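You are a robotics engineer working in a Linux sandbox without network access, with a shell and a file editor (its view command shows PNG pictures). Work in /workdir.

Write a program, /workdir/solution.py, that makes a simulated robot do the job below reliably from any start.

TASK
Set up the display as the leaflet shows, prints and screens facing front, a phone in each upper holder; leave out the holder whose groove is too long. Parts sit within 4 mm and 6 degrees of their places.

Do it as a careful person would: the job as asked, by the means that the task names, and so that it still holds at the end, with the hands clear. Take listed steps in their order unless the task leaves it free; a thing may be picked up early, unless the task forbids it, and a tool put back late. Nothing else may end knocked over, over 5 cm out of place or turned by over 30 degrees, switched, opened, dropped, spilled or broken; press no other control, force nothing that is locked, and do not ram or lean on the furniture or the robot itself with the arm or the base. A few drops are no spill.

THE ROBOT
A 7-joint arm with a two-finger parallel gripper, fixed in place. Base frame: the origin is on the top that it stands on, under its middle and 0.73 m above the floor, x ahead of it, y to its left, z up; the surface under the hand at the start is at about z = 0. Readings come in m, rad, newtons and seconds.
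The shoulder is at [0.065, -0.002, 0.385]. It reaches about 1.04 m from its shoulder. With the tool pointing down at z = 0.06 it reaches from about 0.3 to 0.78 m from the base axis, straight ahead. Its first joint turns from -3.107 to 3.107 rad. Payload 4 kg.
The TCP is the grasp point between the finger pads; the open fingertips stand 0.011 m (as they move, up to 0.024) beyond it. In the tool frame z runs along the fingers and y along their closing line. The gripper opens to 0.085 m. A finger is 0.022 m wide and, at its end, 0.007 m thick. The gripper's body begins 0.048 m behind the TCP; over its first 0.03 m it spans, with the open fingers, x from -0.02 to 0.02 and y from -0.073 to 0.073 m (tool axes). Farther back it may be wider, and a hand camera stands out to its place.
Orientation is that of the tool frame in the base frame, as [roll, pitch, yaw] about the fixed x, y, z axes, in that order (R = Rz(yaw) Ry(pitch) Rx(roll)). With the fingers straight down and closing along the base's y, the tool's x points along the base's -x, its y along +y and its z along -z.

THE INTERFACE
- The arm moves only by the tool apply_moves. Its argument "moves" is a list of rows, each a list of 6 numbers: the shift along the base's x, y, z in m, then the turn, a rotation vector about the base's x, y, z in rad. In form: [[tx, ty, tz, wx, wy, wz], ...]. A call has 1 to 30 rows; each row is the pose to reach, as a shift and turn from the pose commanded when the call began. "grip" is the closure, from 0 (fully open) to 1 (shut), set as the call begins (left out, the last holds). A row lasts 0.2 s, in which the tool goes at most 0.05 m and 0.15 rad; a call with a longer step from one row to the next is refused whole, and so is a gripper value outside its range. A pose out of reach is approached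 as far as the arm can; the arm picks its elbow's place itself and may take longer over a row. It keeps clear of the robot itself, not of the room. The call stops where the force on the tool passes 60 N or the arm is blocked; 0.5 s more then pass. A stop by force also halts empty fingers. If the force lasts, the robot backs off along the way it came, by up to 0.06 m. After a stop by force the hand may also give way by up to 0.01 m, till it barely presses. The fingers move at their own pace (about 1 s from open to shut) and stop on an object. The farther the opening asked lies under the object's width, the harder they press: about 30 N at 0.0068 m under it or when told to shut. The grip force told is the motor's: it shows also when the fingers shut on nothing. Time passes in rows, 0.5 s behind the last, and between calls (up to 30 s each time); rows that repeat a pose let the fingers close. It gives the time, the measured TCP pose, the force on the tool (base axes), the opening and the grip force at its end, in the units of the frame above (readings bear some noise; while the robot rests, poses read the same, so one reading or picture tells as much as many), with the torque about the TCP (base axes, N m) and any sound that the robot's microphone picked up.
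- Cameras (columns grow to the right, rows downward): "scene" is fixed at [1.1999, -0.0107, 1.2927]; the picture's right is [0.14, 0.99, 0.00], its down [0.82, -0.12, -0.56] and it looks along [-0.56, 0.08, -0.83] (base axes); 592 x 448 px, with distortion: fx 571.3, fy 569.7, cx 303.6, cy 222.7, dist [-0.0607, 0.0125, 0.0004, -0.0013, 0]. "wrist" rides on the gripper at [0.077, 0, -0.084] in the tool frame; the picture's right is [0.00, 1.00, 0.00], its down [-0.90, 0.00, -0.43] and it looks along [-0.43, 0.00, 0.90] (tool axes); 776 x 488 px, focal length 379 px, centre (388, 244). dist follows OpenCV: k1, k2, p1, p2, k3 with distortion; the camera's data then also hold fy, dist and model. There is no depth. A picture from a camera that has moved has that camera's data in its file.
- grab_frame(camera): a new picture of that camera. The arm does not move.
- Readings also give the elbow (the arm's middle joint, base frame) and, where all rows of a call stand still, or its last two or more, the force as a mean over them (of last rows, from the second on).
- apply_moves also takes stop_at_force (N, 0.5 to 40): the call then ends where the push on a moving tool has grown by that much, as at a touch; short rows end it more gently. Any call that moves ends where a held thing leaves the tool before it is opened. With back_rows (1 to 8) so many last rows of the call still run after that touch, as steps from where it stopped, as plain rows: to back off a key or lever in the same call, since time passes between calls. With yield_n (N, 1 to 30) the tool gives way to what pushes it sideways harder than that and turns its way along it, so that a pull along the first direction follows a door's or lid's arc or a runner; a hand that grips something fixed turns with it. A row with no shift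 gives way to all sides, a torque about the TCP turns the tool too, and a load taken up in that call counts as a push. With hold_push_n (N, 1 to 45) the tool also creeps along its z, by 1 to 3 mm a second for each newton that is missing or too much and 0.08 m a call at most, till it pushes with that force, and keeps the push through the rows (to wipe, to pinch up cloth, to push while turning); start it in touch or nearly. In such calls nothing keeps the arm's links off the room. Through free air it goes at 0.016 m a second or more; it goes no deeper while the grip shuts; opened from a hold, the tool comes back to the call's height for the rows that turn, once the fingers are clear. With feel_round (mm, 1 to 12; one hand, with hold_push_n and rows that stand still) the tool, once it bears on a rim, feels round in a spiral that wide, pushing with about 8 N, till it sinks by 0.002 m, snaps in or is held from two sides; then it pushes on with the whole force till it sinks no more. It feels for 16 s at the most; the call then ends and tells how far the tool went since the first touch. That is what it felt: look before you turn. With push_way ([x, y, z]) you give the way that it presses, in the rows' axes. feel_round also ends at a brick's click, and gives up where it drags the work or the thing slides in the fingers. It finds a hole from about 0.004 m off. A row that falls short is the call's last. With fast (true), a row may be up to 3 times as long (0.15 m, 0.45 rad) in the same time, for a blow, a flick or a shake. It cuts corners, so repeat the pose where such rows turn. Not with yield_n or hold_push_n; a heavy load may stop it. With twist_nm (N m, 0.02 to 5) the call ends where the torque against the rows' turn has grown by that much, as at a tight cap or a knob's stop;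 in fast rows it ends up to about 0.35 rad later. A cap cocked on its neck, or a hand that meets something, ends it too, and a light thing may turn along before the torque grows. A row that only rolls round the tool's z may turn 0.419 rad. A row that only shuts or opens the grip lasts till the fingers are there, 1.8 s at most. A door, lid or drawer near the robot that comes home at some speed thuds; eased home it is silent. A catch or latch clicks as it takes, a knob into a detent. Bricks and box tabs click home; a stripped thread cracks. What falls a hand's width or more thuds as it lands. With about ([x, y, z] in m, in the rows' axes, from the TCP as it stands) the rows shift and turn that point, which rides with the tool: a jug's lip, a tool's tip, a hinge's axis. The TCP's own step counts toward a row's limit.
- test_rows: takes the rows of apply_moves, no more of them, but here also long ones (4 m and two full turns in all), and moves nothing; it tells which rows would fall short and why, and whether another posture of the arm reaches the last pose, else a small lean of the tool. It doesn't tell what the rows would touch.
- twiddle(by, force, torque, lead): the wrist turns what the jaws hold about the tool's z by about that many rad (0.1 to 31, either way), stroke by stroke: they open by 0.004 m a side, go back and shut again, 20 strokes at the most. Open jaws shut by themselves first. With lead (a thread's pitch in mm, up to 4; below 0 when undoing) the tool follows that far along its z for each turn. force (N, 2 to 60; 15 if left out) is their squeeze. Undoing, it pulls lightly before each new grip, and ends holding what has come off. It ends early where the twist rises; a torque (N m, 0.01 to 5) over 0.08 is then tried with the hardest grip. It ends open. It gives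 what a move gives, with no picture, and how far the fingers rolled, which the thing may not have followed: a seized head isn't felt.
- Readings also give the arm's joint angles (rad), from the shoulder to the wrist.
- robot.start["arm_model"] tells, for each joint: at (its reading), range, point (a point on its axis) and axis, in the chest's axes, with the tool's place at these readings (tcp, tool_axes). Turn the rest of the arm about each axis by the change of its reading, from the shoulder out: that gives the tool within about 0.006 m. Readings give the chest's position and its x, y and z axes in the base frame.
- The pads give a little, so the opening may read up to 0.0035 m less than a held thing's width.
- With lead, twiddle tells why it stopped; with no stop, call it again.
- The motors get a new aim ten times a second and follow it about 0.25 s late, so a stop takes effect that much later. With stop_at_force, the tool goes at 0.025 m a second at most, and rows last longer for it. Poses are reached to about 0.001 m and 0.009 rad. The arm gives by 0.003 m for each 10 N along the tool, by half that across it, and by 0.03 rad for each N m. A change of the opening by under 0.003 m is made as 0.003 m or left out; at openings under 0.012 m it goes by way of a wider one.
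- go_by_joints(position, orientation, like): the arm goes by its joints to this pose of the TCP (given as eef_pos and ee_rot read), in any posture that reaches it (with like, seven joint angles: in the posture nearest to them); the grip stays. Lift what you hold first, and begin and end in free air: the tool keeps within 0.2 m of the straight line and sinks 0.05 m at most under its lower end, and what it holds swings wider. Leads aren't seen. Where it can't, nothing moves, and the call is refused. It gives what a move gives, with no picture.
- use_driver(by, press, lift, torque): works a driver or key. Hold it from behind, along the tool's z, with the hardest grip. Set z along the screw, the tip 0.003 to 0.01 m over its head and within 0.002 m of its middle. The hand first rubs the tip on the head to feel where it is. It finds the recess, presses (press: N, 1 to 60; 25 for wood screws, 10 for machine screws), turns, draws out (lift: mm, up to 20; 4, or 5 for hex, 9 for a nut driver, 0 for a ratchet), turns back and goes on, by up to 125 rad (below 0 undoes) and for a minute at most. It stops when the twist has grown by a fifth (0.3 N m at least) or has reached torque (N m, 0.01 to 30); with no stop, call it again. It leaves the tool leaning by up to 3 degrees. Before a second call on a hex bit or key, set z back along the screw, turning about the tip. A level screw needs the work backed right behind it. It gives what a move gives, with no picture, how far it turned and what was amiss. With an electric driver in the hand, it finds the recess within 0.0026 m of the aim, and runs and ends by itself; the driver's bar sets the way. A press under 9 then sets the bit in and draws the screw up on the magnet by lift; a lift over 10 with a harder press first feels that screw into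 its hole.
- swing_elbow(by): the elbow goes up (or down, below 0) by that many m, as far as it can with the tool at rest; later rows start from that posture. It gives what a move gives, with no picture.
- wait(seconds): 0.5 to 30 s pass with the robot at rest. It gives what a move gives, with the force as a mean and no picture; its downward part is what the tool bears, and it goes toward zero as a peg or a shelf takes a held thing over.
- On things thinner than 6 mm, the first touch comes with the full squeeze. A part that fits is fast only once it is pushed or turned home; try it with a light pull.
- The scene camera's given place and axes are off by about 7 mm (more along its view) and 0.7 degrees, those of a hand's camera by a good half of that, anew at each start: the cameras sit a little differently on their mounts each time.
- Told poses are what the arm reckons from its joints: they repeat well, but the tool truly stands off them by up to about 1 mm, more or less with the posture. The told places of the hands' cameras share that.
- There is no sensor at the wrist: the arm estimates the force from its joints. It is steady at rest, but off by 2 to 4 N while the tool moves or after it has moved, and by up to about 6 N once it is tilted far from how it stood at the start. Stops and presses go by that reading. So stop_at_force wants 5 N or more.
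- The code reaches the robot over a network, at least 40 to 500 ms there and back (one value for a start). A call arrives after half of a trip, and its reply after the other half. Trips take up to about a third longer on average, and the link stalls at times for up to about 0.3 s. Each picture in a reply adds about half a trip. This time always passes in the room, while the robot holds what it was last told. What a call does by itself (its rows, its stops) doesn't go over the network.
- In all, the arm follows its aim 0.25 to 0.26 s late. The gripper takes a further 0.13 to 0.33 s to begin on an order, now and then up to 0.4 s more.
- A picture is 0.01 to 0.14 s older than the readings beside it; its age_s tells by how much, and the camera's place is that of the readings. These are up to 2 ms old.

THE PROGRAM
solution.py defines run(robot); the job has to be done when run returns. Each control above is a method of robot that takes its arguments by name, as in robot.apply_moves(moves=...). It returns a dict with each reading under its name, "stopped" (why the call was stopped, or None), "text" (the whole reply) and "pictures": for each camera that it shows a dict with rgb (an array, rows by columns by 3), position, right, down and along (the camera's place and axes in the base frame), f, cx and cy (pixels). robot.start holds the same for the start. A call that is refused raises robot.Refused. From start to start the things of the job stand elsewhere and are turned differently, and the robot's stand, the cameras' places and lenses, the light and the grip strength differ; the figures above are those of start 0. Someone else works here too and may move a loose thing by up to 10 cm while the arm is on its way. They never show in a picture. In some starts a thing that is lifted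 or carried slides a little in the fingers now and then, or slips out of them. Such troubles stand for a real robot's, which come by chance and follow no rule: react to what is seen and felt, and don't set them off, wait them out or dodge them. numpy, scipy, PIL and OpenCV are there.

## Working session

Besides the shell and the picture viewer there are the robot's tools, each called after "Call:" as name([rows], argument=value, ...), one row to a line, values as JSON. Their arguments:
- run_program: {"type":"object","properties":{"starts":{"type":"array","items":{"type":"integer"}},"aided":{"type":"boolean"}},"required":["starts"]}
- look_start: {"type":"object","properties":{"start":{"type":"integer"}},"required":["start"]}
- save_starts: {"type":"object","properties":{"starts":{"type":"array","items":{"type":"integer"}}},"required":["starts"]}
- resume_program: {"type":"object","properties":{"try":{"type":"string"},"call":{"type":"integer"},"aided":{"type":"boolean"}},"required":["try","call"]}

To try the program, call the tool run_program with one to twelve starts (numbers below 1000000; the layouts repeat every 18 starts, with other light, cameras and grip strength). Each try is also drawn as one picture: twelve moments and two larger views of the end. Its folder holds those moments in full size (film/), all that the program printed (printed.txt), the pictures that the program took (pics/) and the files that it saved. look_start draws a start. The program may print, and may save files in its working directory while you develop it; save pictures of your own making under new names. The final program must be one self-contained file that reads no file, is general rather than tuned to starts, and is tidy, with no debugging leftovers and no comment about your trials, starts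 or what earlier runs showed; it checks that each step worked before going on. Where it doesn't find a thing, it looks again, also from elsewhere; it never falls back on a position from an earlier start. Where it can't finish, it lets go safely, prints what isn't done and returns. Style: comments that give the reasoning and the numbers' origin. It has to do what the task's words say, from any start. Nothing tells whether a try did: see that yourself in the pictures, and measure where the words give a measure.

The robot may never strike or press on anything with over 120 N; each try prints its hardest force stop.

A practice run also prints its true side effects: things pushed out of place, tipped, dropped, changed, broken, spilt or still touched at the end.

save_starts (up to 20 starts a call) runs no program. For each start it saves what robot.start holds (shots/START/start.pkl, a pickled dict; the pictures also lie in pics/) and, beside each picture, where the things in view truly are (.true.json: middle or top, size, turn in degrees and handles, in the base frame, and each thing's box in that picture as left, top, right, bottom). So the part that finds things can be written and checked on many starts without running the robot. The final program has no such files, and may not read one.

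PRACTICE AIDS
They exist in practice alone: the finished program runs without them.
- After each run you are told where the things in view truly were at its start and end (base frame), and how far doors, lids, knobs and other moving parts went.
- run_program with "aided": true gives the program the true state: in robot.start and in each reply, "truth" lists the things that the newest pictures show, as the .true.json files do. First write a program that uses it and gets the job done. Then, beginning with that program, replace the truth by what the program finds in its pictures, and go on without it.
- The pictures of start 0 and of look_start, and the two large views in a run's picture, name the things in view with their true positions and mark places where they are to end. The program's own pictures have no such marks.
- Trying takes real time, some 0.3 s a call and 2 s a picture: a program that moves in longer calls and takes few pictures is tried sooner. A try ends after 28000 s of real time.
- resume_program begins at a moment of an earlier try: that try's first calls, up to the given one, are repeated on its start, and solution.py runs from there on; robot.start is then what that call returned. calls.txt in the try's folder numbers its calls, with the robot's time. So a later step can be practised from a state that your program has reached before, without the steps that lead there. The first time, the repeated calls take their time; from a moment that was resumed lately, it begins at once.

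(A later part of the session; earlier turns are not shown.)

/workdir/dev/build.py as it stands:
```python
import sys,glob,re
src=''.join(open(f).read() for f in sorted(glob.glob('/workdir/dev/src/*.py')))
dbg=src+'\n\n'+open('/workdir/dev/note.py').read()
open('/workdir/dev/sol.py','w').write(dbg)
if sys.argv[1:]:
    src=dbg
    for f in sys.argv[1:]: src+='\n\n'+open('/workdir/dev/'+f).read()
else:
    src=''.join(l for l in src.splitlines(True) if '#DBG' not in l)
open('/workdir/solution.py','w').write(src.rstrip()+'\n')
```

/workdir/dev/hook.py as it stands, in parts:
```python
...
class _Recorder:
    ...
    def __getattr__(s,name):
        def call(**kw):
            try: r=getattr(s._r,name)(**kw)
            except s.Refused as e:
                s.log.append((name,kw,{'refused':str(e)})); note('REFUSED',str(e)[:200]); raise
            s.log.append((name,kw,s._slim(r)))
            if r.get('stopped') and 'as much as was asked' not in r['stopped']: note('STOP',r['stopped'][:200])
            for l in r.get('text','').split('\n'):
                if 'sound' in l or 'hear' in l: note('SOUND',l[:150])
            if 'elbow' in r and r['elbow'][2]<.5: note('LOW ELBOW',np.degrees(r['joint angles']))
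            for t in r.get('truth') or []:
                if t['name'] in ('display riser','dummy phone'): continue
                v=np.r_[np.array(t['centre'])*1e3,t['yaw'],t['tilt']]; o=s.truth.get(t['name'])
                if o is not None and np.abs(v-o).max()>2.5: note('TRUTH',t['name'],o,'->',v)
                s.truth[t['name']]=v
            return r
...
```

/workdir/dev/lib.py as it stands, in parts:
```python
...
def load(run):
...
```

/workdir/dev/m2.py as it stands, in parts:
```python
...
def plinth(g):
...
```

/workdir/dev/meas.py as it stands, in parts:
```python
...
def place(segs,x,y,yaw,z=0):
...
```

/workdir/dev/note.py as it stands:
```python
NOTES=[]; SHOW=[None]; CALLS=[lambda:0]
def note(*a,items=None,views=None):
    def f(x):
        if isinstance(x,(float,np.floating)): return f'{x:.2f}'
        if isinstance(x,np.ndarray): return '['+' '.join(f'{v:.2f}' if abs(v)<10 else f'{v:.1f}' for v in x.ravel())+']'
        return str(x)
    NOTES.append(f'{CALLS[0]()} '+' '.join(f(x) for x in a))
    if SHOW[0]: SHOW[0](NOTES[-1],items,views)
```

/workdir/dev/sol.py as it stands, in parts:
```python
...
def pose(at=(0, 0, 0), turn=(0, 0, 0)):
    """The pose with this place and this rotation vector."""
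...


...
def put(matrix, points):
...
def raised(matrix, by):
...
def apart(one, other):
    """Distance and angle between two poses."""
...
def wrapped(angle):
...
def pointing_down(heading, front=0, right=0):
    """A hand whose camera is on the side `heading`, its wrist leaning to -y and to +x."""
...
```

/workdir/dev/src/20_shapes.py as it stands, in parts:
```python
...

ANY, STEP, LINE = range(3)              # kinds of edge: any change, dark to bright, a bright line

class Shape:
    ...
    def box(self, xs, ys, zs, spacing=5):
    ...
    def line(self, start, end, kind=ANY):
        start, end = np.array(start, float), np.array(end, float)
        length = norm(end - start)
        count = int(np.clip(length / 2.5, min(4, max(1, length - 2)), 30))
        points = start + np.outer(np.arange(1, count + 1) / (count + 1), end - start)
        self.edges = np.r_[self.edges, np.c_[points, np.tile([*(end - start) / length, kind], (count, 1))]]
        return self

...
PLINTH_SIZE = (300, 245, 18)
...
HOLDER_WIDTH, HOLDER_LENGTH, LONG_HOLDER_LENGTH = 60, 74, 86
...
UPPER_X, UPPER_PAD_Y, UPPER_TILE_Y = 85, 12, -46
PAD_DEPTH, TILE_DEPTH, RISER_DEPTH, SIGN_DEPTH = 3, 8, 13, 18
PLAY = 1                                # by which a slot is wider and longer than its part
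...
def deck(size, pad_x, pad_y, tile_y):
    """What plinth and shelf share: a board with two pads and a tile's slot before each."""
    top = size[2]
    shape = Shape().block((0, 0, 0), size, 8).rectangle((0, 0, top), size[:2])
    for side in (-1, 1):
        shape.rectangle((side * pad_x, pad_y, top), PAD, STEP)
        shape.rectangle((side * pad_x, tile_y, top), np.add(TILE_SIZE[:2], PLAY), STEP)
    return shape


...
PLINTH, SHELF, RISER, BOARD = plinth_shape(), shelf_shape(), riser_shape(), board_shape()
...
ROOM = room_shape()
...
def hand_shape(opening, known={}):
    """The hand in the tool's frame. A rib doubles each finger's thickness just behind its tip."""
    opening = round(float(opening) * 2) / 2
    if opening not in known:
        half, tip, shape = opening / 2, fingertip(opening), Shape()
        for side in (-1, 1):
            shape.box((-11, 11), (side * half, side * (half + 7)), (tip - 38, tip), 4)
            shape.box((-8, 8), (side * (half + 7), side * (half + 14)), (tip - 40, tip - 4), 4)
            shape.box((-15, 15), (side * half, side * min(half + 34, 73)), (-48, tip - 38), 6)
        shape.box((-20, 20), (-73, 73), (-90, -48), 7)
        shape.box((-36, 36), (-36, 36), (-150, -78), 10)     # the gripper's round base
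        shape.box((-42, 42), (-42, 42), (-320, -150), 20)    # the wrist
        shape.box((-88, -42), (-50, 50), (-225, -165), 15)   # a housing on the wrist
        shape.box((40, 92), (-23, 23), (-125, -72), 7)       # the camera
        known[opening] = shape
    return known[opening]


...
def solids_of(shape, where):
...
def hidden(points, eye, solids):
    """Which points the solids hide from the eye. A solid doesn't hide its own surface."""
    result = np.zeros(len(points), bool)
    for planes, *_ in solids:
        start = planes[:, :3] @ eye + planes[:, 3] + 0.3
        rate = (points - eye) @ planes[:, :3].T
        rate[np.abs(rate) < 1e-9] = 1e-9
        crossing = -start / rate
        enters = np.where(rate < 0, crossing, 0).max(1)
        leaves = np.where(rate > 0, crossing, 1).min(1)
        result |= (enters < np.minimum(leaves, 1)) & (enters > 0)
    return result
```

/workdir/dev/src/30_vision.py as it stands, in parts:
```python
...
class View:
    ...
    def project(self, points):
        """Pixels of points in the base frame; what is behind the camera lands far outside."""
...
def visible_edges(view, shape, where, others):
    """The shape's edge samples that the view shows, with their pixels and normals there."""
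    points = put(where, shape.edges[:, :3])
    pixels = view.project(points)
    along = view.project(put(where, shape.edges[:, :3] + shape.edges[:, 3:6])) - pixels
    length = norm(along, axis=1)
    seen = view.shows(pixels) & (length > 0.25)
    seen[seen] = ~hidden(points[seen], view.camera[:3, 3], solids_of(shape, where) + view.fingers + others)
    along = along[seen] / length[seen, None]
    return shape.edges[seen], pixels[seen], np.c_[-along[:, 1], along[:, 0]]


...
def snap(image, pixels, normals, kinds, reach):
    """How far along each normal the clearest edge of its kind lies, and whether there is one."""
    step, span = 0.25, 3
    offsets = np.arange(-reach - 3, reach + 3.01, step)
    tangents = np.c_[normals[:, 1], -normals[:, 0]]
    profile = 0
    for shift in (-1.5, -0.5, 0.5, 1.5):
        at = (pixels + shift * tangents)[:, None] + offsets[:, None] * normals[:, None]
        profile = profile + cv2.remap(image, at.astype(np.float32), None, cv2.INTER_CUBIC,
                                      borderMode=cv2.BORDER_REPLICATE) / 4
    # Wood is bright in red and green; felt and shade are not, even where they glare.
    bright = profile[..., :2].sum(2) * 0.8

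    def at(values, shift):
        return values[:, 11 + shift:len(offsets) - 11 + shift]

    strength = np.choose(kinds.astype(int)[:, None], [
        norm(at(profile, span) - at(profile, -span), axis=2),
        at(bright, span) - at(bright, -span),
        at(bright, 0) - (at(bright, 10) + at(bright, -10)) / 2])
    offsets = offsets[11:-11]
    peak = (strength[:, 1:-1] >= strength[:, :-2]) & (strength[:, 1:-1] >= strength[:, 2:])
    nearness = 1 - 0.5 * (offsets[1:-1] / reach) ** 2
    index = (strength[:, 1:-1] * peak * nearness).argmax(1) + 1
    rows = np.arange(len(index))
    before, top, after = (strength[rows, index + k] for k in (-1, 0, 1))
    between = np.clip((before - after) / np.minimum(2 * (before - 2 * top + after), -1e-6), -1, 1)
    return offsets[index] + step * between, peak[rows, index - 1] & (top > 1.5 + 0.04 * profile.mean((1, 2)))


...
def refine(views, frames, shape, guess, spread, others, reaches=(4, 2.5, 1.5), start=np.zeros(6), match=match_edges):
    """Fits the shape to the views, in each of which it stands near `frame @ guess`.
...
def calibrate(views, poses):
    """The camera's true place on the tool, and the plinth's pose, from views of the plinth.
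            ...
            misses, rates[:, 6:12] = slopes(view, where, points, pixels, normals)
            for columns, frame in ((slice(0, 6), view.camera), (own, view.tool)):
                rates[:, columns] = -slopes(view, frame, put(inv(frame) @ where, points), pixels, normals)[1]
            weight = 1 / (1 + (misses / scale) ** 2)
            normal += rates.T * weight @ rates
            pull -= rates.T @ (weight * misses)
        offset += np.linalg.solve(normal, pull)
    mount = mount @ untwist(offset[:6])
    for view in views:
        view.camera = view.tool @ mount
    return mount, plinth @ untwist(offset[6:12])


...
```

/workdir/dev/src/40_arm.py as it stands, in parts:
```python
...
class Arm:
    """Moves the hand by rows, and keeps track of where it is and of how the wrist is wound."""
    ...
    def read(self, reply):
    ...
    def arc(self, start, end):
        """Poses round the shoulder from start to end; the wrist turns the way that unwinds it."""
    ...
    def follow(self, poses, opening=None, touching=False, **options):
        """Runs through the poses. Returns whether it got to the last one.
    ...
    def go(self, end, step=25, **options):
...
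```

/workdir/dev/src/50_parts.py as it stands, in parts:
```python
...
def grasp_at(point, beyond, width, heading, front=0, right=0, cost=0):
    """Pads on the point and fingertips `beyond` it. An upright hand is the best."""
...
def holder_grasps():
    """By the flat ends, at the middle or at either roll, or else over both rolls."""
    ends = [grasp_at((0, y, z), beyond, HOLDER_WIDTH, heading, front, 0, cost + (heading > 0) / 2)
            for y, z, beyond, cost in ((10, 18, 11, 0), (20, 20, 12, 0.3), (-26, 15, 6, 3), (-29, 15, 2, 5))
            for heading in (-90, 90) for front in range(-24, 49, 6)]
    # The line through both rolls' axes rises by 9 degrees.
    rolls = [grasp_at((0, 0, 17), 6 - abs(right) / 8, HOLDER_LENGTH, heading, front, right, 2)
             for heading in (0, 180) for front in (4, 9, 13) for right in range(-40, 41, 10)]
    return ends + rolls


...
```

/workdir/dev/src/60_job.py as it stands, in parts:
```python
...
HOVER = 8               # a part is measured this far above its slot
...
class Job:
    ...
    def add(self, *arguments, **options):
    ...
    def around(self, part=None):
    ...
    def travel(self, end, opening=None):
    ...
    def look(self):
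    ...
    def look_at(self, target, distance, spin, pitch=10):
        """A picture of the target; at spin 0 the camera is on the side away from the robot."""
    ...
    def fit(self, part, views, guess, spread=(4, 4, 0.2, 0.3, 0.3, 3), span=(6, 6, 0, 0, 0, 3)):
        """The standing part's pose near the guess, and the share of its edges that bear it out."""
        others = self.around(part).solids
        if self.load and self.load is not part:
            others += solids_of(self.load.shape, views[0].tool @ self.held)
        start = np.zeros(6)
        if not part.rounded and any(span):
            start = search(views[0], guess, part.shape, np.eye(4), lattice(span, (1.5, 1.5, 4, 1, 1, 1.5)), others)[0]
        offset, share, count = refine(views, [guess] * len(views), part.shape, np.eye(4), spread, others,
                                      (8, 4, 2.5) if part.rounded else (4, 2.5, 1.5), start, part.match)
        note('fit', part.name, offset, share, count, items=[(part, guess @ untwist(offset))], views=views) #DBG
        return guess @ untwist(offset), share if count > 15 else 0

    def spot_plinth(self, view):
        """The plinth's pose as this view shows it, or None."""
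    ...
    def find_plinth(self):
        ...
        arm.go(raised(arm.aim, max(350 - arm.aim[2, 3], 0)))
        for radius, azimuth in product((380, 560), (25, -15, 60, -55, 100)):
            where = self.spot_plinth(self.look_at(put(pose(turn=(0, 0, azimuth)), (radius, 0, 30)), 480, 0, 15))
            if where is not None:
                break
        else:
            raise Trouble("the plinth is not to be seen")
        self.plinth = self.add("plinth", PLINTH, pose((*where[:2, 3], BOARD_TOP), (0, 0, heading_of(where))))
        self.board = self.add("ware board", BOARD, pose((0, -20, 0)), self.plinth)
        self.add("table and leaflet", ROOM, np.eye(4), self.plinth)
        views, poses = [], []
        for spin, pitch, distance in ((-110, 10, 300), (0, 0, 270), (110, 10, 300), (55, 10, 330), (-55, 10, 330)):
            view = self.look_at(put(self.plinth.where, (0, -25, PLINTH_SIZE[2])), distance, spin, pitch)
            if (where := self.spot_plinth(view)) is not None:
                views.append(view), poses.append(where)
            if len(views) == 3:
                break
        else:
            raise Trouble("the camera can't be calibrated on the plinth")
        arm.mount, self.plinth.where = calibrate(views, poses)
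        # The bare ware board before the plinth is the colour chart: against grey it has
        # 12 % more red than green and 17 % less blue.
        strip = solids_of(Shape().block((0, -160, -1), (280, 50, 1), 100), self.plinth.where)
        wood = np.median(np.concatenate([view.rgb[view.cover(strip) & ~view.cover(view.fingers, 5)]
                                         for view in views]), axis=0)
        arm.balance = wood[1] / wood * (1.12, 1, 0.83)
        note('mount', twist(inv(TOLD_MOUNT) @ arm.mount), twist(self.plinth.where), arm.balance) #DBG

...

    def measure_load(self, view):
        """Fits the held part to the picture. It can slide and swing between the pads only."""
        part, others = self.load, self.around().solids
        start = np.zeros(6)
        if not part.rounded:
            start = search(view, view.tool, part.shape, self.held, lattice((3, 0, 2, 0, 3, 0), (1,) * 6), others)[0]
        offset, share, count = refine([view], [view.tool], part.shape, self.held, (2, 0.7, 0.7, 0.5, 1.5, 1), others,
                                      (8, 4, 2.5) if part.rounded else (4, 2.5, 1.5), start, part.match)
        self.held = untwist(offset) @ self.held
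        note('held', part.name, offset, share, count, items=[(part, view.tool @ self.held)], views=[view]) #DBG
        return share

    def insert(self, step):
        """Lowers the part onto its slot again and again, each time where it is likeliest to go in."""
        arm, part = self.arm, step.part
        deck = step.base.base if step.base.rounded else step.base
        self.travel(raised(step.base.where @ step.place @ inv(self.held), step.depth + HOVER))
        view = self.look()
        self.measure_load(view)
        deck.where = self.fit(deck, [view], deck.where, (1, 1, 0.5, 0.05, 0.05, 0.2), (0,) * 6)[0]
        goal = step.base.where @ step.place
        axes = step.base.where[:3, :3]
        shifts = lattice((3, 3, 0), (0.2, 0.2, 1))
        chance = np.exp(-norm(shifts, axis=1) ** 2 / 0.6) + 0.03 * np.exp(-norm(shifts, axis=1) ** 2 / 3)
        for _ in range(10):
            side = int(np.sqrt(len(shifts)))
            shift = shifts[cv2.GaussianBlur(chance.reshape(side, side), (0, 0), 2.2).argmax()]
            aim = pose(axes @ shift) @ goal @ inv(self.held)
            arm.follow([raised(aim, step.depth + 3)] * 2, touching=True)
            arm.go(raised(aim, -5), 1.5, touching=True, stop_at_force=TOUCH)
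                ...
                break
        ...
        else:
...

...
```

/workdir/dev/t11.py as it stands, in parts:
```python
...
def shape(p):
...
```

View /tmp/b.png

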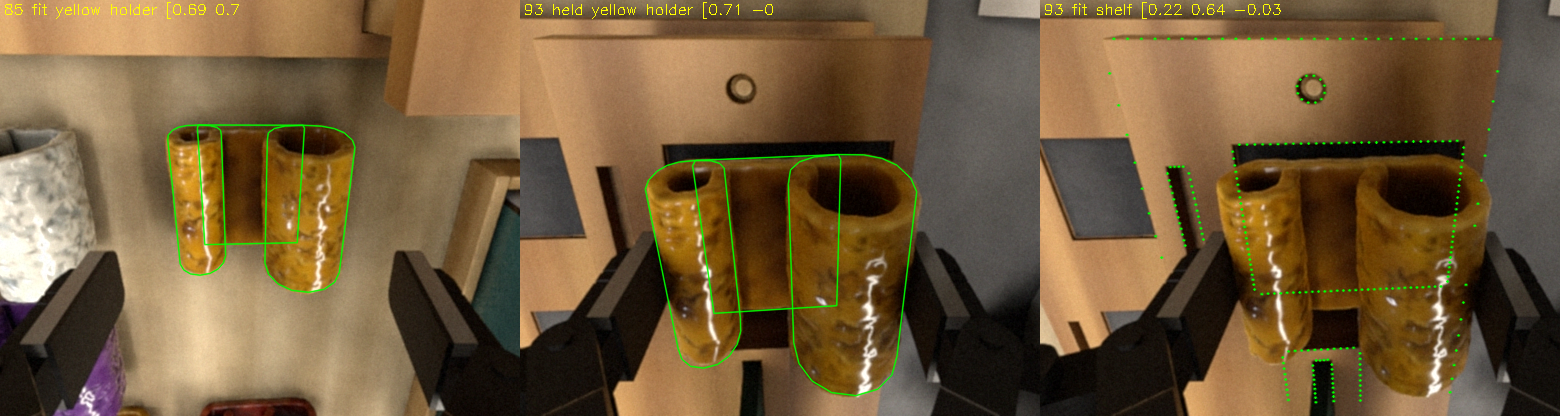

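View /workdir/runs/012_start0/film.png

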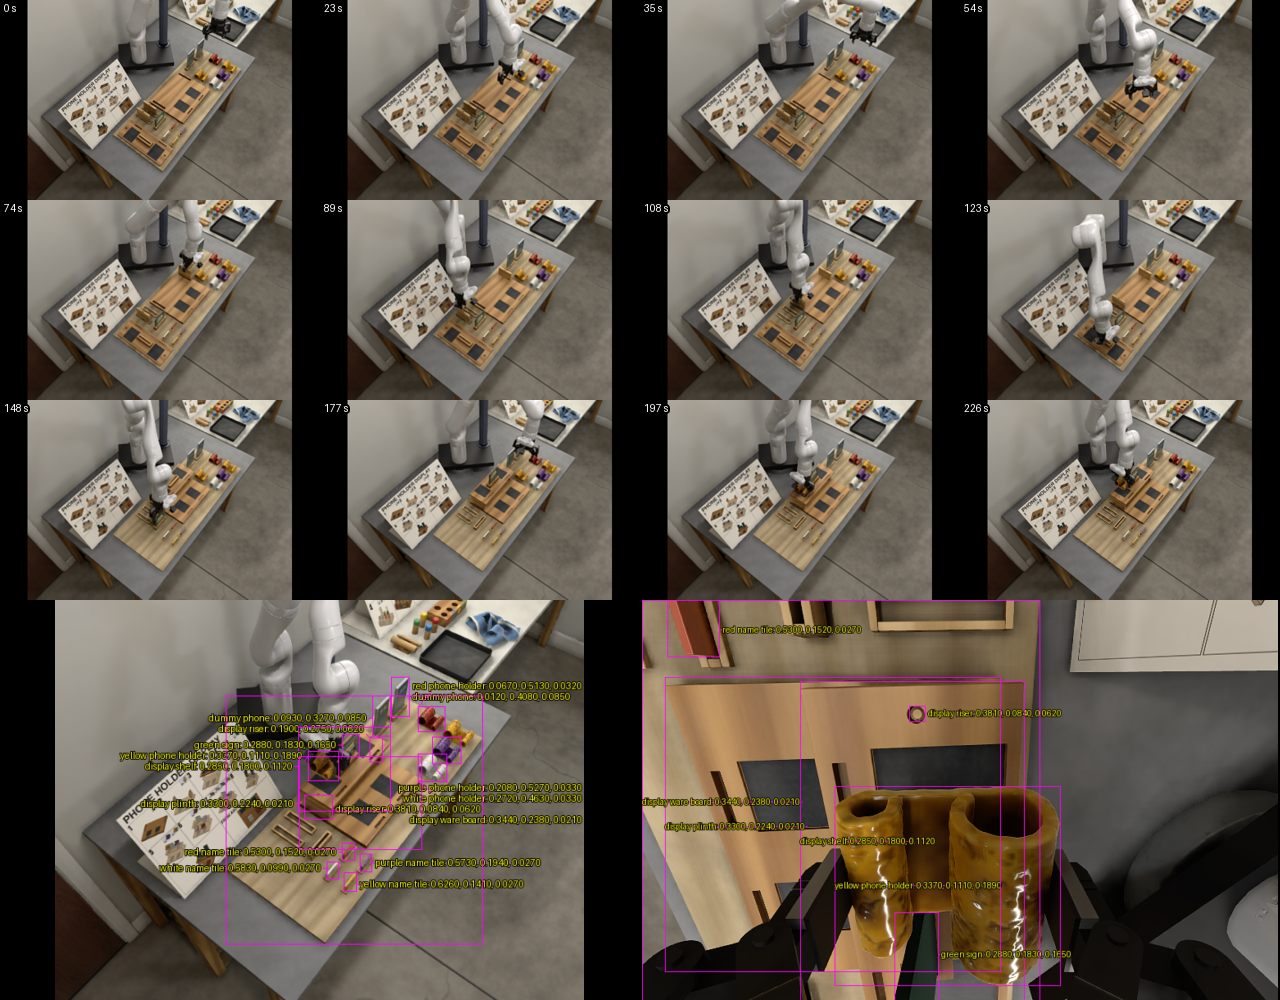

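```bash
cd /workdir/dev; python3 - <<'E'
from lib import *
log=load('012_start0')
for i in list(range(78,84))+list(range(90,116)):
    n,k,r=log[i]
    t={x['name']:x for x in r.get('truth') or []}
    s=t.get('green sign'); y=t.get('yellow phone holder')
    print(i,n[:5],s and (s['centre'],s['yaw'],s['tilt']),y and (y['centre'],y['tilt']),r.get('wrist_torque'),r.get('force'))
print(log[95][2]['text'][:900])
E
```

```text
78 apply ([0.285, 0.181, 0.165], 136.0, 0) ([0.194, 0.385, 0.033], 0) [-0.11, -0.2, 0.09] [-1.7, 1.2, 1.1]
79 apply ([0.285, 0.18, 0.165], 136.0, 0) ([0.194, 0.385, 0.033], 0) [-0.32, -0.18, 0.13] [-1.6, 2.4, -0.2]
80 apply ([0.285, 0.181, 0.165], 136.0, 0) ([0.194, 0.385, 0.033], 0) [-0.32, -0.19, 0.14] [-1.7, 2.4, -0.1]
81 apply ([0.285, 0.18, 0.165], 136.0, 0) ([0.194, 0.385, 0.033], 0) [-0.13, 0.05, -0.04] [-0.4, 1.5, -2.1]
82 grab_ ([0.285, 0.18, 0.165], 136.0, 0) ([0.194, 0.385, 0.033], 0) None None
83 apply ([0.285, 0.18, 0.165], 136.0, 0) ([0.194, 0.385, 0.033], 0) [-0.01, 0.08, -0.06] [-0.8, 0.9, -1.2]
90 apply ([0.285, 0.18, 0.165], 136.0, 0) ([0.194, 0.385, 0.073], 0) [0.07, -0.09, -0.03] [-2.1, 0.1, -2.3]
91 apply ([0.285, 0.18, 0.165], 136.0, 0) ([0.337, 0.141, 0.261], 1) [-0.25, -0.11, 0.03] [-1.8, 1.9, -1.2]
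92 apply ([0.285, 0.18, 0.165], 136.0, 0) ([0.338, 0.111, 0.136], 1) [-0.11, 0.25, 0.12] [0.9, 1.7, -1.2]
93 grab_ ([0.285, 0.18, 0.165], 136.0, 0) ([0.338, 0.111, 0.136], 1) None None
94 apply ([0.285, 0.18, 0.165], 136.0, 0) ([0.337, 0.111, 0.132], 2) [0.09, 0.19, 0.05] [0.0, 0.4, -0.2]
95 apply ([0.285, 0.181, 0.165], 136.0, 0) ([0.337, 0.112, 0.128], 1) [0.11, 0.0, 0.02] [-0.4, 0.6, 1.5]
96 apply ([0.285, 0.181, 0.165], 136.0, 0) ([0.337, 0.11, 0.131], 2) [-0.06, -0.02, 0.13] [-1.4, 1.6, -1.6]
97 apply ([0.285, 0.181, 0.165], 136.0, 0) ([0.337, 0.111, 0.129], 2) [0.09, 0.17, 0.0] [0.0, 0.5, 0.4]
98 apply ([0.285, 0.181, 0.165], 136.0, 0) ([0.337, 0.11, 0.131], 2) [0.02, 0.07, 0.0] [-0.5, 1.0, -0.4]
99 apply ([0.285, 0.18, 0.165], 135.0, 0) ([0.337, 0.11, 0.129], 2) [-0.1, -0.03, -0.06] [-0.6, 1.5, -1.0]
100 apply ([0.285, 0.18, 0.165], 135.0, 1) ([0.337, 0.111, 0.131], 2) [0.19, 0.04, 0.05] [-0.4, -0.6, -3.0]
101 apply ([0.285, 0.18, 0.165], 135.0, 0) ([0.336, 0.11, 0.129], 2) [0.04, 0.01, -0.01] [-1.0, 1.0, -0.3]
102 apply ([0.285, 0.181, 0.165], 135.0, 0) ([0.337, 0.111, 0.131], 2) [0.09, -0.15, -0.03] [-1.7, 0.5, -2.5]
103 apply ([0.285, 0.18, 0.165], 135.0, 0) ([0.337, 0.111, 0.129], 2) [0.2, -0.05, -0.04] [-1.2, -0.7, 0.1]
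104 apply ([0.284, 0.18, 0.165], 135.0, 1) ([0.336, 0.111, 0.131], 2) [0.18, 0.01, -0.06] [-0.4, -0.2, -2.0]
105 apply ([0.285, 0.18, 0.165], 135.0, 1) ([0.336, 0.111, 0.129], 2) [0.14, 0.36, -0.03] [1.0, 0.6, 0.3]
106 apply ([0.286, 0.182, 0.165], 135.0, 2) ([0.338, 0.111, 0.13], 2) [0.08, 0.02, -0.02] [-0.2, -0.8, -1.3]
107 apply ([0.286, 0.182, 0.165], 135.0, 3) ([0.338, 0.112, 0.129], 2) [0.12, 0.3, 0.06] [0.7, 0.7, 1.6]
108 apply ([0.287, 0.183, 0.165], 135.0, 4) ([0.337, 0.111, 0.13], 2) [-0.13, -0.16, -0.09] [-1.9, 2.1, -0.9]
109 apply ([0.288, 0.183, 0.165], 135.0, 5) ([0.337, 0.112, 0.129], 2) [-0.04, 0.0, -0.05] [-1.9, 0.8, 0.3]
110 apply ([0.288, 0.183, 0.165], 135.0, 5) ([0.336, 0.11, 0.13], 2) [-0.19, 0.03, 0.02] [-1.4, 1.4, -0.9]
111 apply ([0.288, 0.182, 0.165], 135.0, 5) ([0.336, 0.11, 0.129], 2) [0.01, 0.06, 0.0] [-0.5, 1.0, 1.7]
112 apply ([0.288, 0.183, 0.165], 135.0, 5) ([0.337, 0.111, 0.13], 2) [0.03, 0.02, -0.01] [-0.4, 0.8, -1.2]
113 apply ([0.288, 0.183, 0.165], 135.0, 5) ([0.337, 0.111, 0.129], 2) [-0.08, -0.07, -0.01] [-1.4, 1.4, -1.0]
114 grab_ ([0.288, 0.183, 0.165], 135.0, 5) ([0.337, 0.111, 0.129], 2) None None
115 apply ([0.288, 0.183, 0.165], 135.0, 5) ([0.337, 0.111, 0.189], 3) [0.01, 0.05, 0.0] [-0.5, 0.8, -2.0]
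clock: 200.4
eef_pos: [0.3369, 0.1128, 0.1329]
ee_rot: [3.086, -0.016, -0.792]
force: [-0.4, 0.6, 1.5]
wrist_torque: [0.11, 0.0, 0.02]
width: 0.074
grip_force: 29.3
joint angles: [0.51, 0.553, 0.12, 2.295, -0.082, 0.344, -1.121]
elbow: [0.256, 0.1032, 0.742]
joints allow a turn about the tool's z of: [3.142, -5.585]
chest position: [0.0002, 0.0, 0.3849]
chest axes: [[1.0, 0.0, 0.0], [0.0, 1.0, 0.0], [0.0, 0.0, 1.0]]
stopped in row 6: the force on the tool changed by as much as was asked; the commanded pose now lies on the row's line, as far along as the tool got
```

```bash
cd /workdir/dev; cat exp1.py; cat > exp2.py <<'E'
def _run(robot):
    arm=Arm(robot)
    K=pose((285.2,180.3,0),(0,0,135))
    def T(x,y,z,h): return K@pose((x,y,z))@pointing_down(h)
    arm.go(raised(arm.aim,280-arm.aim[2,3]),opening=85)
    for h,y,ds in ((180,0,(56,52,48,44,40,35,30,25)),(-90,30,(50,44,38,30,22)),(-90,-30,(50,44,38,30,22))):
        arm.go(raised(arm.aim,260-arm.aim[2,3]))
        arm.follow(arm.arc(arm.aim,T(-100,y,260,h)),opening=85 if h==180 else 40)
        for d in ds:
            arm.go(T(-40-d,y,180,h))
            arm.go(T(-40-d,y,121 if h==180 else 131,h),2,touching=True,stop_at_force=6)
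            p=(inv(K)@arm.at)[:3,3]
            print(h,y,d,'edge dist',round(-40-p[0],1),'behind',round(215-p[2],1),bool(arm.stopped))
            arm.go(raised(arm.aim,180-arm.aim[2,3]))
E
python3 build.py hook.py exp2.py
```

```text
def run(robot):
    import pickle
    if 'arm_model' not in robot.start or 'ee_rot' not in robot.start:
        print('keys',list(robot.start))
        st=pickle.load(open('/workdir/shots/0/start.pkl','rb'))
        r=robot.wait(seconds=0.5); robot.start=dict(st,**r)
    arm=Arm(robot); R=pose(turn=(0,0,135))[:3,:3]
    base=pose(np.array((1.05,1.54,-5.56)))@arm.at   # 2 mm over the rim by the estimate
    for dx,dy in ((0,1.5),(1.3,-1.3),(0,-2.5),(-2,0)):
        arm.go(pose(R@(dx,dy,0))@base); arm.follow([arm.aim])
        t=robot.log[-1][2]['clock']
        r=robot.apply_moves(moves=[[0]*6]*10,hold_push_n=8,feel_round=4,push_way=[0,0,-1]); arm.read(r); arm.aim=arm.at
        print((dx,dy),R.T@(arm.at[:3,3]-base[:3,3]),arm.force,round(r['clock']-t,1),[l for l in r['text'].split('\n') if l.split(':')[0] not in ('clock','eef_pos','ee_rot','force','wrist_torque','width','grip_force','joint angles','elbow','chest position','chest axes') and 'joints allow' not in l])
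        arm.go(raised(arm.at,base[2,3]+6-arm.at[2,3]),4); arm.look()
```

Call:
resume_program(try="012_start0", call=81, aided=true)

```text
start 0: the program ran to its end; ended at 326 s after 62 calls; force stops 0; side effects: none; picture: runs/013_start0/film.png
truly, at the start (base frame, m): display riser middle [0.454, -0.013, 0.057], turned 135.0 degrees; display riser middle [0.413, 0.028, 0.057], turned 135.0 degrees; display shelf middle [0.605, -0.022, 0.029], turned -135.0 degrees; green sign middle [0.502, 0.074, 0.062], turned 135.0 degrees; dummy phone middle [0.093, 0.327, 0.085], turned 135.0 degrees; yellow phone holder middle [0.194, 0.385, 0.033], turned 45.0 degrees; yellow name tile middle [0.626, 0.141, 0.027], turned 135.0 degrees; dummy phone middle [0.012, 0.408, 0.085], turned 135.0 degrees; purple phone holder middle [0.208, 0.527, 0.033], turned 45.0 degrees; purple name tile middle [0.573, 0.194, 0.027], turned 135.0 degrees; white phone holder middle [0.272, 0.463, 0.033], turned 45.0 degrees; white name tile middle [0.583, 0.099, 0.027], turned 135.0 degrees; red phone holder middle [0.067, 0.513, 0.032], turned 45.0 degrees; red name tile middle [0.53, 0.152, 0.027], turned 135.0 degrees; long yellow phone holder middle [0.142, 0.588, 0.033], turned 45.0 degrees; display plinth middle [0.33, 0.224, 0.021], turned 135.0 degrees
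truly, at the end (base frame, m): display riser middle [0.381, 0.084, 0.062], turned 135.0 degrees; display riser middle [0.19, 0.275, 0.062], turned 135.0 degrees; display shelf middle [0.285, 0.18, 0.112], turned 135.0 degrees; green sign middle [0.288, 0.183, 0.165], turned 135.0 degrees; dummy phone middle [0.093, 0.327, 0.085], turned 135.0 degrees; yellow phone holder middle [0.194, 0.385, 0.033], turned 45.0 degrees; yellow name tile middle [0.626, 0.141, 0.027], turned 135.0 degrees; dummy phone middle [0.012, 0.408, 0.085], turned 135.0 degrees; purple phone holder middle [0.208, 0.527, 0.033], turned 45.0 degrees; purple name tile middle [0.573, 0.194, 0.027], turned 135.0 degrees; white phone holder middle [0.272, 0.463, 0.033], turned 45.0 degrees; white name tile middle [0.583, 0.099, 0.027], turned 135.0 degrees; red phone holder middle [0.067, 0.513, 0.032], turned 45.0 degrees; red name tile middle [0.53, 0.152, 0.027], turned 135.0 degrees; display plinth middle [0.33, 0.224, 0.021], turned 135.0 degrees; display ware board middle [0.344, 0.238, 0.021], turned 135.0 degrees
180 0 56 edge dist 56.6 behind 94.4 False
180 0 52 edge dist 52.1 behind 83.6 True
180 0 48 edge dist 47.5 behind 83.4 True
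180 0 44 edge dist 44.6 behind 83.5 True
180 0 40 edge dist 39.5 behind 83.4 True
180 0 35 edge dist 35.3 behind 83.6 True
180 0 30 edge dist 29.9 behind 83.2 True
180 0 25 edge dist 24.9 behind 83.5 True
-90 30 50 edge dist 49.9 behind 84.0 False
-90 30 44 edge dist 44.0 behind 83.9 False
-90 30 38 edge dist 38.3 behind 83.7 False
-90 30 30 edge dist 29.9 behind 83.9 False
-90 30 22 edge dist 22.2 behind 84.4 False
-90 -30 50 edge dist 50.2 behind 83.5 False
-90 -30 44 edge dist 44.1 behind 84.2 False
-90 -30 38 edge dist 38.3 behind 84.3 False
-90 -30 30 edge dist 30.4 behind 84.4 False
-90 -30 22 edge dist 21.9 behind 84.1 False
```

```bash
cd /workdir/dev; cat > exp2.py <<'E'
def _run(robot):
    arm=Arm(robot)
    K=pose((285.2,180.3,0),(0,0,135))
    def T(x,y,z,h): return K@pose((x,y,z))@pointing_down(h)
    arm.go(raised(arm.aim,280-arm.aim[2,3]),opening=85)
    for h,y,ds,low in ((180,0,(55,54,53),121),(-135,0,(66,60,55,50),121),(-90,-28,(60,54,50,46,42),121),(-90,28,(60,54,50,46,42),121),(-90,-48,(44,34,26),121),(-90,48,(44,34,26),121),(-90,78,(55,45,35,27,20),105),(-90,100,(20,),105),(0,0,(115,105,95,85,70,60),121)):
        arm.go(raised(arm.aim,280-arm.aim[2,3]))
        arm.follow(arm.arc(arm.aim,T(-40-ds[0],y,280,h)))
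        out=[]
        for d in ds:
            arm.go(T(-40-d,y,185,h))
            arm.go(T(-40-d,y,low,h),2,touching=True,stop_at_force=6)
            p=(inv(K)@arm.at)[:3,3]
            out.append((round(float(-40-p[0]),1),round(float(215-p[2]),1),int(bool(arm.stopped))))
            arm.go(raised(arm.aim,185-arm.aim[2,3]))
        print(h,y,out)
E
python3 build.py hook.py exp2.py
```

```text
(no output)
```

Call:
resume_program(try="012_start0", call=81, aided=true)

```text
start 0: the program ran to its end; ended at 555 s after 158 calls; force stops 0; side effects: none; picture: runs/014_start0/film.png
truly, at the start (base frame, m): display riser middle [0.454, -0.013, 0.057], turned 135.0 degrees; display riser middle [0.413, 0.028, 0.057], turned 135.0 degrees; display shelf middle [0.605, -0.022, 0.029], turned -135.0 degrees; green sign middle [0.502, 0.074, 0.062], turned 135.0 degrees; dummy phone middle [0.093, 0.327, 0.085], turned 135.0 degrees; yellow phone holder middle [0.194, 0.385, 0.033], turned 45.0 degrees; yellow name tile middle [0.626, 0.141, 0.027], turned 135.0 degrees; dummy phone middle [0.012, 0.408, 0.085], turned 135.0 degrees; purple phone holder middle [0.208, 0.527, 0.033], turned 45.0 degrees; purple name tile middle [0.573, 0.194, 0.027], turned 135.0 degrees; white phone holder middle [0.272, 0.463, 0.033], turned 45.0 degrees; white name tile middle [0.583, 0.099, 0.027], turned 135.0 degrees; red phone holder middle [0.067, 0.513, 0.032], turned 45.0 degrees; red name tile middle [0.53, 0.152, 0.027], turned 135.0 degrees; long yellow phone holder middle [0.142, 0.588, 0.033], turned 45.0 degrees; display plinth middle [0.33, 0.224, 0.021], turned 135.0 degrees
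truly, at the end (base frame, m): display riser middle [0.381, 0.084, 0.062], turned 135.0 degrees; display riser middle [0.19, 0.275, 0.062], turned 135.0 degrees; display shelf middle [0.285, 0.18, 0.112], turned 135.0 degrees; green sign middle [0.285, 0.18, 0.165], turned 135.0 degrees; dummy phone middle [0.093, 0.327, 0.085], turned 135.0 degrees; yellow phone holder middle [0.194, 0.385, 0.033], turned 45.0 degrees; yellow name tile middle [0.626, 0.141, 0.027], turned 135.0 degrees; dummy phone middle [0.012, 0.408, 0.085], turned 135.0 degrees; purple phone holder middle [0.208, 0.527, 0.033], turned 45.0 degrees; purple name tile middle [0.573, 0.194, 0.027], turned 135.0 degrees; white phone holder middle [0.272, 0.463, 0.033], turned 45.0 degrees; white name tile middle [0.583, 0.099, 0.027], turned 135.0 degrees; red phone holder middle [0.067, 0.513, 0.032], turned 45.0 degrees; red name tile middle [0.53, 0.152, 0.027], turned 135.0 degrees; display plinth middle [0.33, 0.224, 0.021], turned 135.0 degrees; display ware board middle [0.344, 0.238, 0.021], turned 135.0 degrees
180 0 [(55.2, 93.9, 0), (53.8, 94.2, 0), (53.8, 94.4, 0)]
-135 0 [(66.1, 93.5, 0), (59.6, 93.7, 0), (54.5, 94.4, 0), (50.2, 94.8, 0)]
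-90 -28 [(60.1, 93.9, 0), (54.4, 93.6, 0), (50.0, 94.4, 0), (46.3, 94.7, 0), (42.0, 94.5, 0)]
-90 28 [(59.8, 94.0, 0), (53.7, 94.6, 0), (49.7, 94.2, 0), (46.1, 94.5, 0), (42.4, 94.6, 0)]
-90 -48 [(44.0, 94.2, 0), (34.0, 93.9, 0), (26.0, 94.5, 0)]
-90 48 [(44.1, 93.6, 0), (34.2, 94.0, 0), (25.8, 94.2, 0)]
-90 78 [(55.2, 109.5, 0), (45.3, 109.9, 0), (35.0, 110.1, 0), (27.5, 110.2, 0), (20.6, 109.9, 0)]
-90 100 [(21.1, 39.1, 0)]
0 0 [(115.4, 93.6, 0), (105.1, 94.6, 0), (95.3, 94.5, 0), (85.3, 84.6, 1), (69.7, 83.6, 1), (60.1, 83.8, 1)]
```

```bash
cd /workdir/dev; python3 - <<'E'
import re
def sub(f,a,b,n=1):
    s=open('src/'+f).read(); assert a in s,(f,a); open('src/'+f,'w').write(s.replace(a,b) if n==0 else s.replace(a,b,n))
sub('20_shapes.py','ANY, STEP, LINE = range(3)              # kinds of edge: any change, dark to bright, a bright line',
 '# Kinds of edge: any change, dark to bright, a bright line, and the rim of a felt-lined pad.\nANY, STEP, LINE, FELT = range(4)')
sub('20_shapes.py','= 3, 8, 13, 18','= 3, 8, 13, 14')
sub('20_shapes.py','PAD, STEP)','PAD, FELT)')
sub('20_shapes.py','count = int(np.clip(length / 2.5, min(4, max(1, length - 2)), 30))','count = int(np.clip(length / 2.5, min(7, max(1, length - 2)), 30))')
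sub('20_shapes.py',"        shape.box((40, 92), (-23, 23), (-125, -72), 7)       # the camera\n","        shape.box((40, 92), (-23, 23), (-125, -76), 7)       # the camera\n        shape.box((-54, 40), (-20, 20), (-110, -83), 7)      # its bracket, which stands out behind\n")
sub('30_vision.py','''    along = along[seen] / length[seen, None]
    return shape.edges[seen], pixels[seen], np.c_[-along[:, 1], along[:, 0]]
''','''    normals = np.c_[-along[:, 1], along[:, 0]] / np.maximum(length, 0.25)[:, None]
    # Where a pad's wall faces the camera, the felt's edge and the rim can't be told apart.
    wall = ((pixels - view.project(points - (0, 0, PAD_DEPTH))) * normals).sum(1)
    seen &= (shape.edges[:, 6] != FELT) | (wall < 0.8)
    return shape.edges[seen], pixels[seen], normals[seen]
''')
sub('30_vision.py','''    strength = np.choose(kinds.astype(int)[:, None], [
        norm(at(profile, span) - at(profile, -span), axis=2),
        at(bright, span) - at(bright, -span),
        at(bright, 0) - (at(bright, 10) + at(bright, -10)) / 2])
''','''    rise = at(bright, span) - at(bright, -span)
    ridge = at(bright, 0) - (at(bright, 10) + at(bright, -10)) / 2
    change = norm(at(profile, span) - at(profile, -span), axis=2)
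    strength = np.choose(kinds.astype(int)[:, None], [change, rise, ridge, rise])
''')
sub('50_parts.py','''    rolls = [grasp_at((0, 0, 17), 6 - abs(right) / 8, HOLDER_LENGTH, heading, front, right, 2)
             for heading in (0, 180) for front in (4, 9, 13) for right in range(-40, 41, 10)]
    return ends + rolls
''','''    rolls = [grasp_at((x, 0, 17), 6 - abs(right) / 8, HOLDER_LENGTH, heading, front, right, 2 + abs(x) / 12)
             for x in (0, -12, 12) for heading in (0, 180) for front in (4, 9, 13)
             for right in (0, -10, 10, -20, 20, -30, 30, -40, 40, -47, 47, -54, 54)]
    return ends + rolls
''')
sub('60_job.py','''        for spin, pitch, distance in ((-110, 10, 300), (0, 0, 270), (110, 10, 300), (55, 10, 330), (-55, 10, 330)):
            view = self.look_at(put(self.plinth.where, (0, -25, PLINTH_SIZE[2])), distance, spin, pitch)
            if (where := self.spot_plinth(view)) is not None:
                views.append(view), poses.append(where)
            if len(views) == 3:
''','''        for x, spin in ((0, -110), (-150, 0), (150, 0), (0, 110), (60, 55), (-60, -55), (0, 0)):
            view = self.look_at(put(self.plinth.where, (x, -25, PLINTH_SIZE[2])), 300, spin)
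            if (where := self.spot_plinth(view)) is not None:
                views.append(view), poses.append(where)
            if len(views) == 4:
''')
sub('60_job.py','''        self.board = self.add("ware board", BOARD, pose((0, -20, 0)), self.plinth)
        self.add("table and leaflet", ROOM, np.eye(4), self.plinth)
''','''        self.board = self.add("ware board", BOARD, self.plinth.where @ pose((0, -20, 0)))
        self.add("table and leaflet", ROOM, pose((0, 20, 0)), self.board)
''')
sub('60_job.py','''        arm.mount, self.plinth.where = calibrate(views, poses)
''','''        arm.mount, self.plinth.where = calibrate(views, poses)
        self.board.where = self.plinth.where @ pose((0, -20, 0))
''')
sub('60_job.py','''            others += solids_of(self.load.shape, views[0].tool @ self.held)
''','''            for view in views:
                view.fingers = view.fingers[:8] + solids_of(self.load.shape, view.tool @ self.held)
''')
sub('60_job.py','''        self.travel(raised(step.base.where @ step.place @ inv(self.held), step.depth + HOVER))
        view = self.look()
        self.measure_load(view)
        deck.where = self.fit(deck, [view], deck.where, (1, 1, 0.5, 0.05, 0.05, 0.2), (0,) * 6)[0]
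''','''        # A riser hides its own slot from the camera, so that is seen from beside it first.
        aside = -30 * np.sign(step.place[0, 3]) if part.shape is RISER else 0
        hover = raised(step.base.where @ step.place, step.depth + HOVER)
        self.travel(raised(hover @ pose((aside, 0, 0)), 15) @ inv(self.held))
        views = [self.look()]
        self.measure_load(views)
        arm.go(hover @ inv(self.held), 8)
        views.append(self.look())
        self.measure_load(views)
        deck.where = self.fit(deck, views, deck.where, (2, 2, 0.5, 0.1, 0.1, 0.5), (3, 3, 0, 0, 0, 0))[0]
''')
sub('60_job.py','''    def measure_load(self, view):
        """Fits the held part to the picture. It can slide and swing between the pads only."""
        part, others = self.load, self.around().solids
''','''    def measure_load(self, views):
        """Fits the held part to the pictures. It can slide and swing between the pads only."""
        part, others, view = self.load, self.around().solids, views[-1]
''')
sub('60_job.py','refine([view], [view.tool], part.shape, self.held,','refine(views, [each.tool for each in views], part.shape, self.held,')
sub('60_job.py','chance = np.exp(-norm(shifts, axis=1) ** 2 / 0.6) + 0.03 * np.exp(-norm(shifts, axis=1) ** 2 / 3)\n        for _ in range(10):','chance = np.exp(-norm(shifts, axis=1) ** 2 / 0.6) + 0.1 * np.exp(-norm(shifts, axis=1) ** 2 / 3)\n        for _ in range(14):')
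s=open('hook.py').read()
s=s[:s.index("            for t in r.get('truth')")]+s[s.index("            return r\n        return call"):]
open('hook.py','w').write(s)
E
cat > events.py <<'E'
"""events.py runs...: what the truth shows: things that moved on their own, slid or fell"""
from lib import *
for run in sys.argv[1:]:
    log=load(run); known=[]; tool=None; print('==',run,len(log))
    for i,(n,k,r) in enumerate(log):
        if 'ee_rot' in r:
            tool=np.eye(4); tool[:3,:3]=Rotation.from_euler('xyz',r['ee_rot']).as_matrix(); tool[:3,3]=np.array(r['eef_pos'])*1e3; gf=r['grip_force']; w=r['width']*1e3
        for t in r.get('truth') or []:
            p=np.array(t['centre'])*1e3; c=[o for o in known if o['name']==t['name'] and o['i']<i]
            if t['name'] in ('display riser','dummy phone') and sum(o['name']==t['name'] for o in known)<2 and (not c or norm(c[0]['p']-p)>20) : c=[]
            rel=put(inv(tool),p); held=gf>10 and norm(rel)<90
            if not c: known.append(dict(name=t['name'],p=p,yaw=t['yaw'],tilt=t['tilt'],i=i,rel=rel,gf=gf,near=norm(rel))); continue
            o=min(c,key=lambda o:min(norm(o['p']-p),norm(o['rel']-rel) if o['gf']>10 and o['near']<90 else 1e9))
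            moved=norm(o['p']-p)>2.5 or abs(wrapped(o['yaw']-t['yaw']))>2.5 or abs(o['tilt']-t['tilt'])>2.5
            if moved:
                if o['gf']>10 and o['near']<90:
                    if norm(rel-o['rel'])>2.2: print(' ',i,'IN HAND',t['name'],(rel-o['rel']).round(1),'w',round(w,1),'z',p[2],'tilt',o['tilt'],t['tilt'])
                else: print(' ',i,'MOVED',t['name'],o['p'],o['yaw'],o['tilt'],'->',p,t['yaw'],t['tilt'],'hand at',round(o['near']),round(norm(rel)))
            o.update(p=p,yaw=t['yaw'],tilt=t['tilt'],i=i,rel=rel,gf=gf,near=norm(rel))
E
python3 build.py hook.py; python3 events.py 012_start0; cat offplan.py; time python3 offplan.py 0 2 4 17 | cut -c1-220
```

```text
== 012_start0 117
from lib import *
class R:
    def __init__(s,st): s.start=st
def make(s):
    st=pickle.load(open(f'/workdir/shots/{s}/start.pkl','rb')); job=Job(R(st)); K=truekit(s)@pose((0,0,12))
    T={t['name']:t for f in ('scene','wrist') for t in json.load(open(f'/workdir/shots/{s}/pics/000_{f}.true.json'))['things']}
    pl=job.plinth=job.add('plinth',PLINTH,K); b=job.board=job.add('board',BOARD,pose((0,-20,0)),pl); job.add('room',ROOM,np.eye(4),pl)
    risers=[job.add('riser',RISER,pose((x,y,0)),b) for x,y in RISER_RACKS]; sign=job.add('sign',SIGN,pose((*SIGN_RACK,0)),b)
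    tiles={c:job.add(c+' tile',TILE,pose((x,y,0)),b) for c,(x,y) in zip(('white','red','yellow','purple'),TILE_RACKS)}
    phones=[job.add('phone',PHONE,pose((x,y,0)),b) for x,y in PHONE_RACKS]
    nom={'yellow':(210,-18),'red':(390,-18),'white':(210,-128),'purple':(300,-128),'long yellow':(390,-124)}
    def W(n,dy,d):
        if n not in T: return K@d
        t=T[n]; return pose((t['centre'][0]*1e3,t['centre'][1]*1e3,12),(0,0,t['yaw']+dy))
    H={c:job.add(c+' holder',LONG_HOLDER if 'long' in c else HOLDER,W(c+' phone holder',90,pose((*nom[c],0))),colour=c.split()[-1]) for c in nom}
    shelf=job.add('shelf',SHELF,W('display shelf',0,pose((-368,-20,0),(0,0,90))))
    low,high=18,12; foot=low-RISER_DEPTH
    steps=[Step(r,pl,pose((sd*RISER_X,RISER_Y,foot)),RISER_DEPTH) for r,sd in zip(risers[::-1],(1,-1))]
    steps+=[Step(shelf,pl,pose((0,RISER_Y,foot+78)),11),Step(sign,shelf,pose((0,0,34-SIGN_DEPTH)),SIGN_DEPTH)]
    places=[("yellow",shelf,-85,12,-46,high),("purple",shelf,85,12,-46,high),("white",pl,-60,-50,-108,low),("red",pl,60,-50,-108,low)]
    steps+=[Step(H[c],b_,pose((x,y,t-3)),3) for c,b_,x,y,_,t in places]+[Step(tiles[c],b_,pose((x,y,t-8)),8) for c,b_,x,_,y,t in places]
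    steps+=[Step(p,H[c],pose((0,-10,6.5),(-PHONE_LEAN,0,0)),22) for p,c in zip(phones,('yellow','purple'))]
    return job,steps
def desc(g):
    z=g.tool[:3,2]; c=put(g.tool,(0,0,fingertip(g.width)))
    return f'w{g.width} y{c[1]:.0f} h{heading_of(g.tool):.0f} f{np.degrees(np.arcsin(z[1])):.0f} r{-np.degrees(np.arcsin(z[0])):.0f}'
if __name__=='__main__':
  for s in map(int,sys.argv[1:]):
    job,steps=make(s); t0=time.time(); out=[]
    for st in steps:
        goal=st.base.where@st.place; g,c=job.choose_grasp(st.part,st.part.where,goal)
        if c>3:
            g2,c2=job.choose_grasp(st.part,goal,goal)
            out.append(f'{st.part.name}: {c:.1f} {desc(g) if g else None} (goal only {c2/2:.1f} {desc(g2) if g2 else None})')
        st.part.base=st.base; st.part.place=st.place
    print(s,round(time.time()-t0),'\n    '.join(out),flush=True)
0 1 yellow holder: 5.6 w74 y0 h179 f4 r-10 (goal only 0.8 w60 y20 h-90 f-0 r0)
2 1 yellow holder: 3.4 w74 y0 h179 f4 r-10 (goal only 0.8 w60 y20 h-90 f-0 r0)
4 1 yellow holder: 5.4 w74 y0 h179 f4 r-10 (goal only 1.9 w74 y0 h179 f4 r-10)
    purple holder: 11.9 w74 y0 h-178 f3 r30 (goal only 6.8 w74 y0 h-177 f3 r40)
    phone: 5.9 w71 y11 h-90 f42 r0 (goal only 2.9 w71 y11 h-90 f42 r0)
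17 2 yellow holder: 5.4 w74 y0 h179 f4 r-10 (goal only 1.9 w74 y0 h179 f4 r-10)
    purple holder: 14.9 w74 y0 h-177 f3 r40 (goal only 9.1 w74 y0 h-177 f3 r40)
    phone: 5.9 w71 y11 h-90 f42 r0 (goal only 2.9 w71 y11 h-90 f42 r0)
real	0m5.458s
user	0m5.537s
sys	0m0.124s
```

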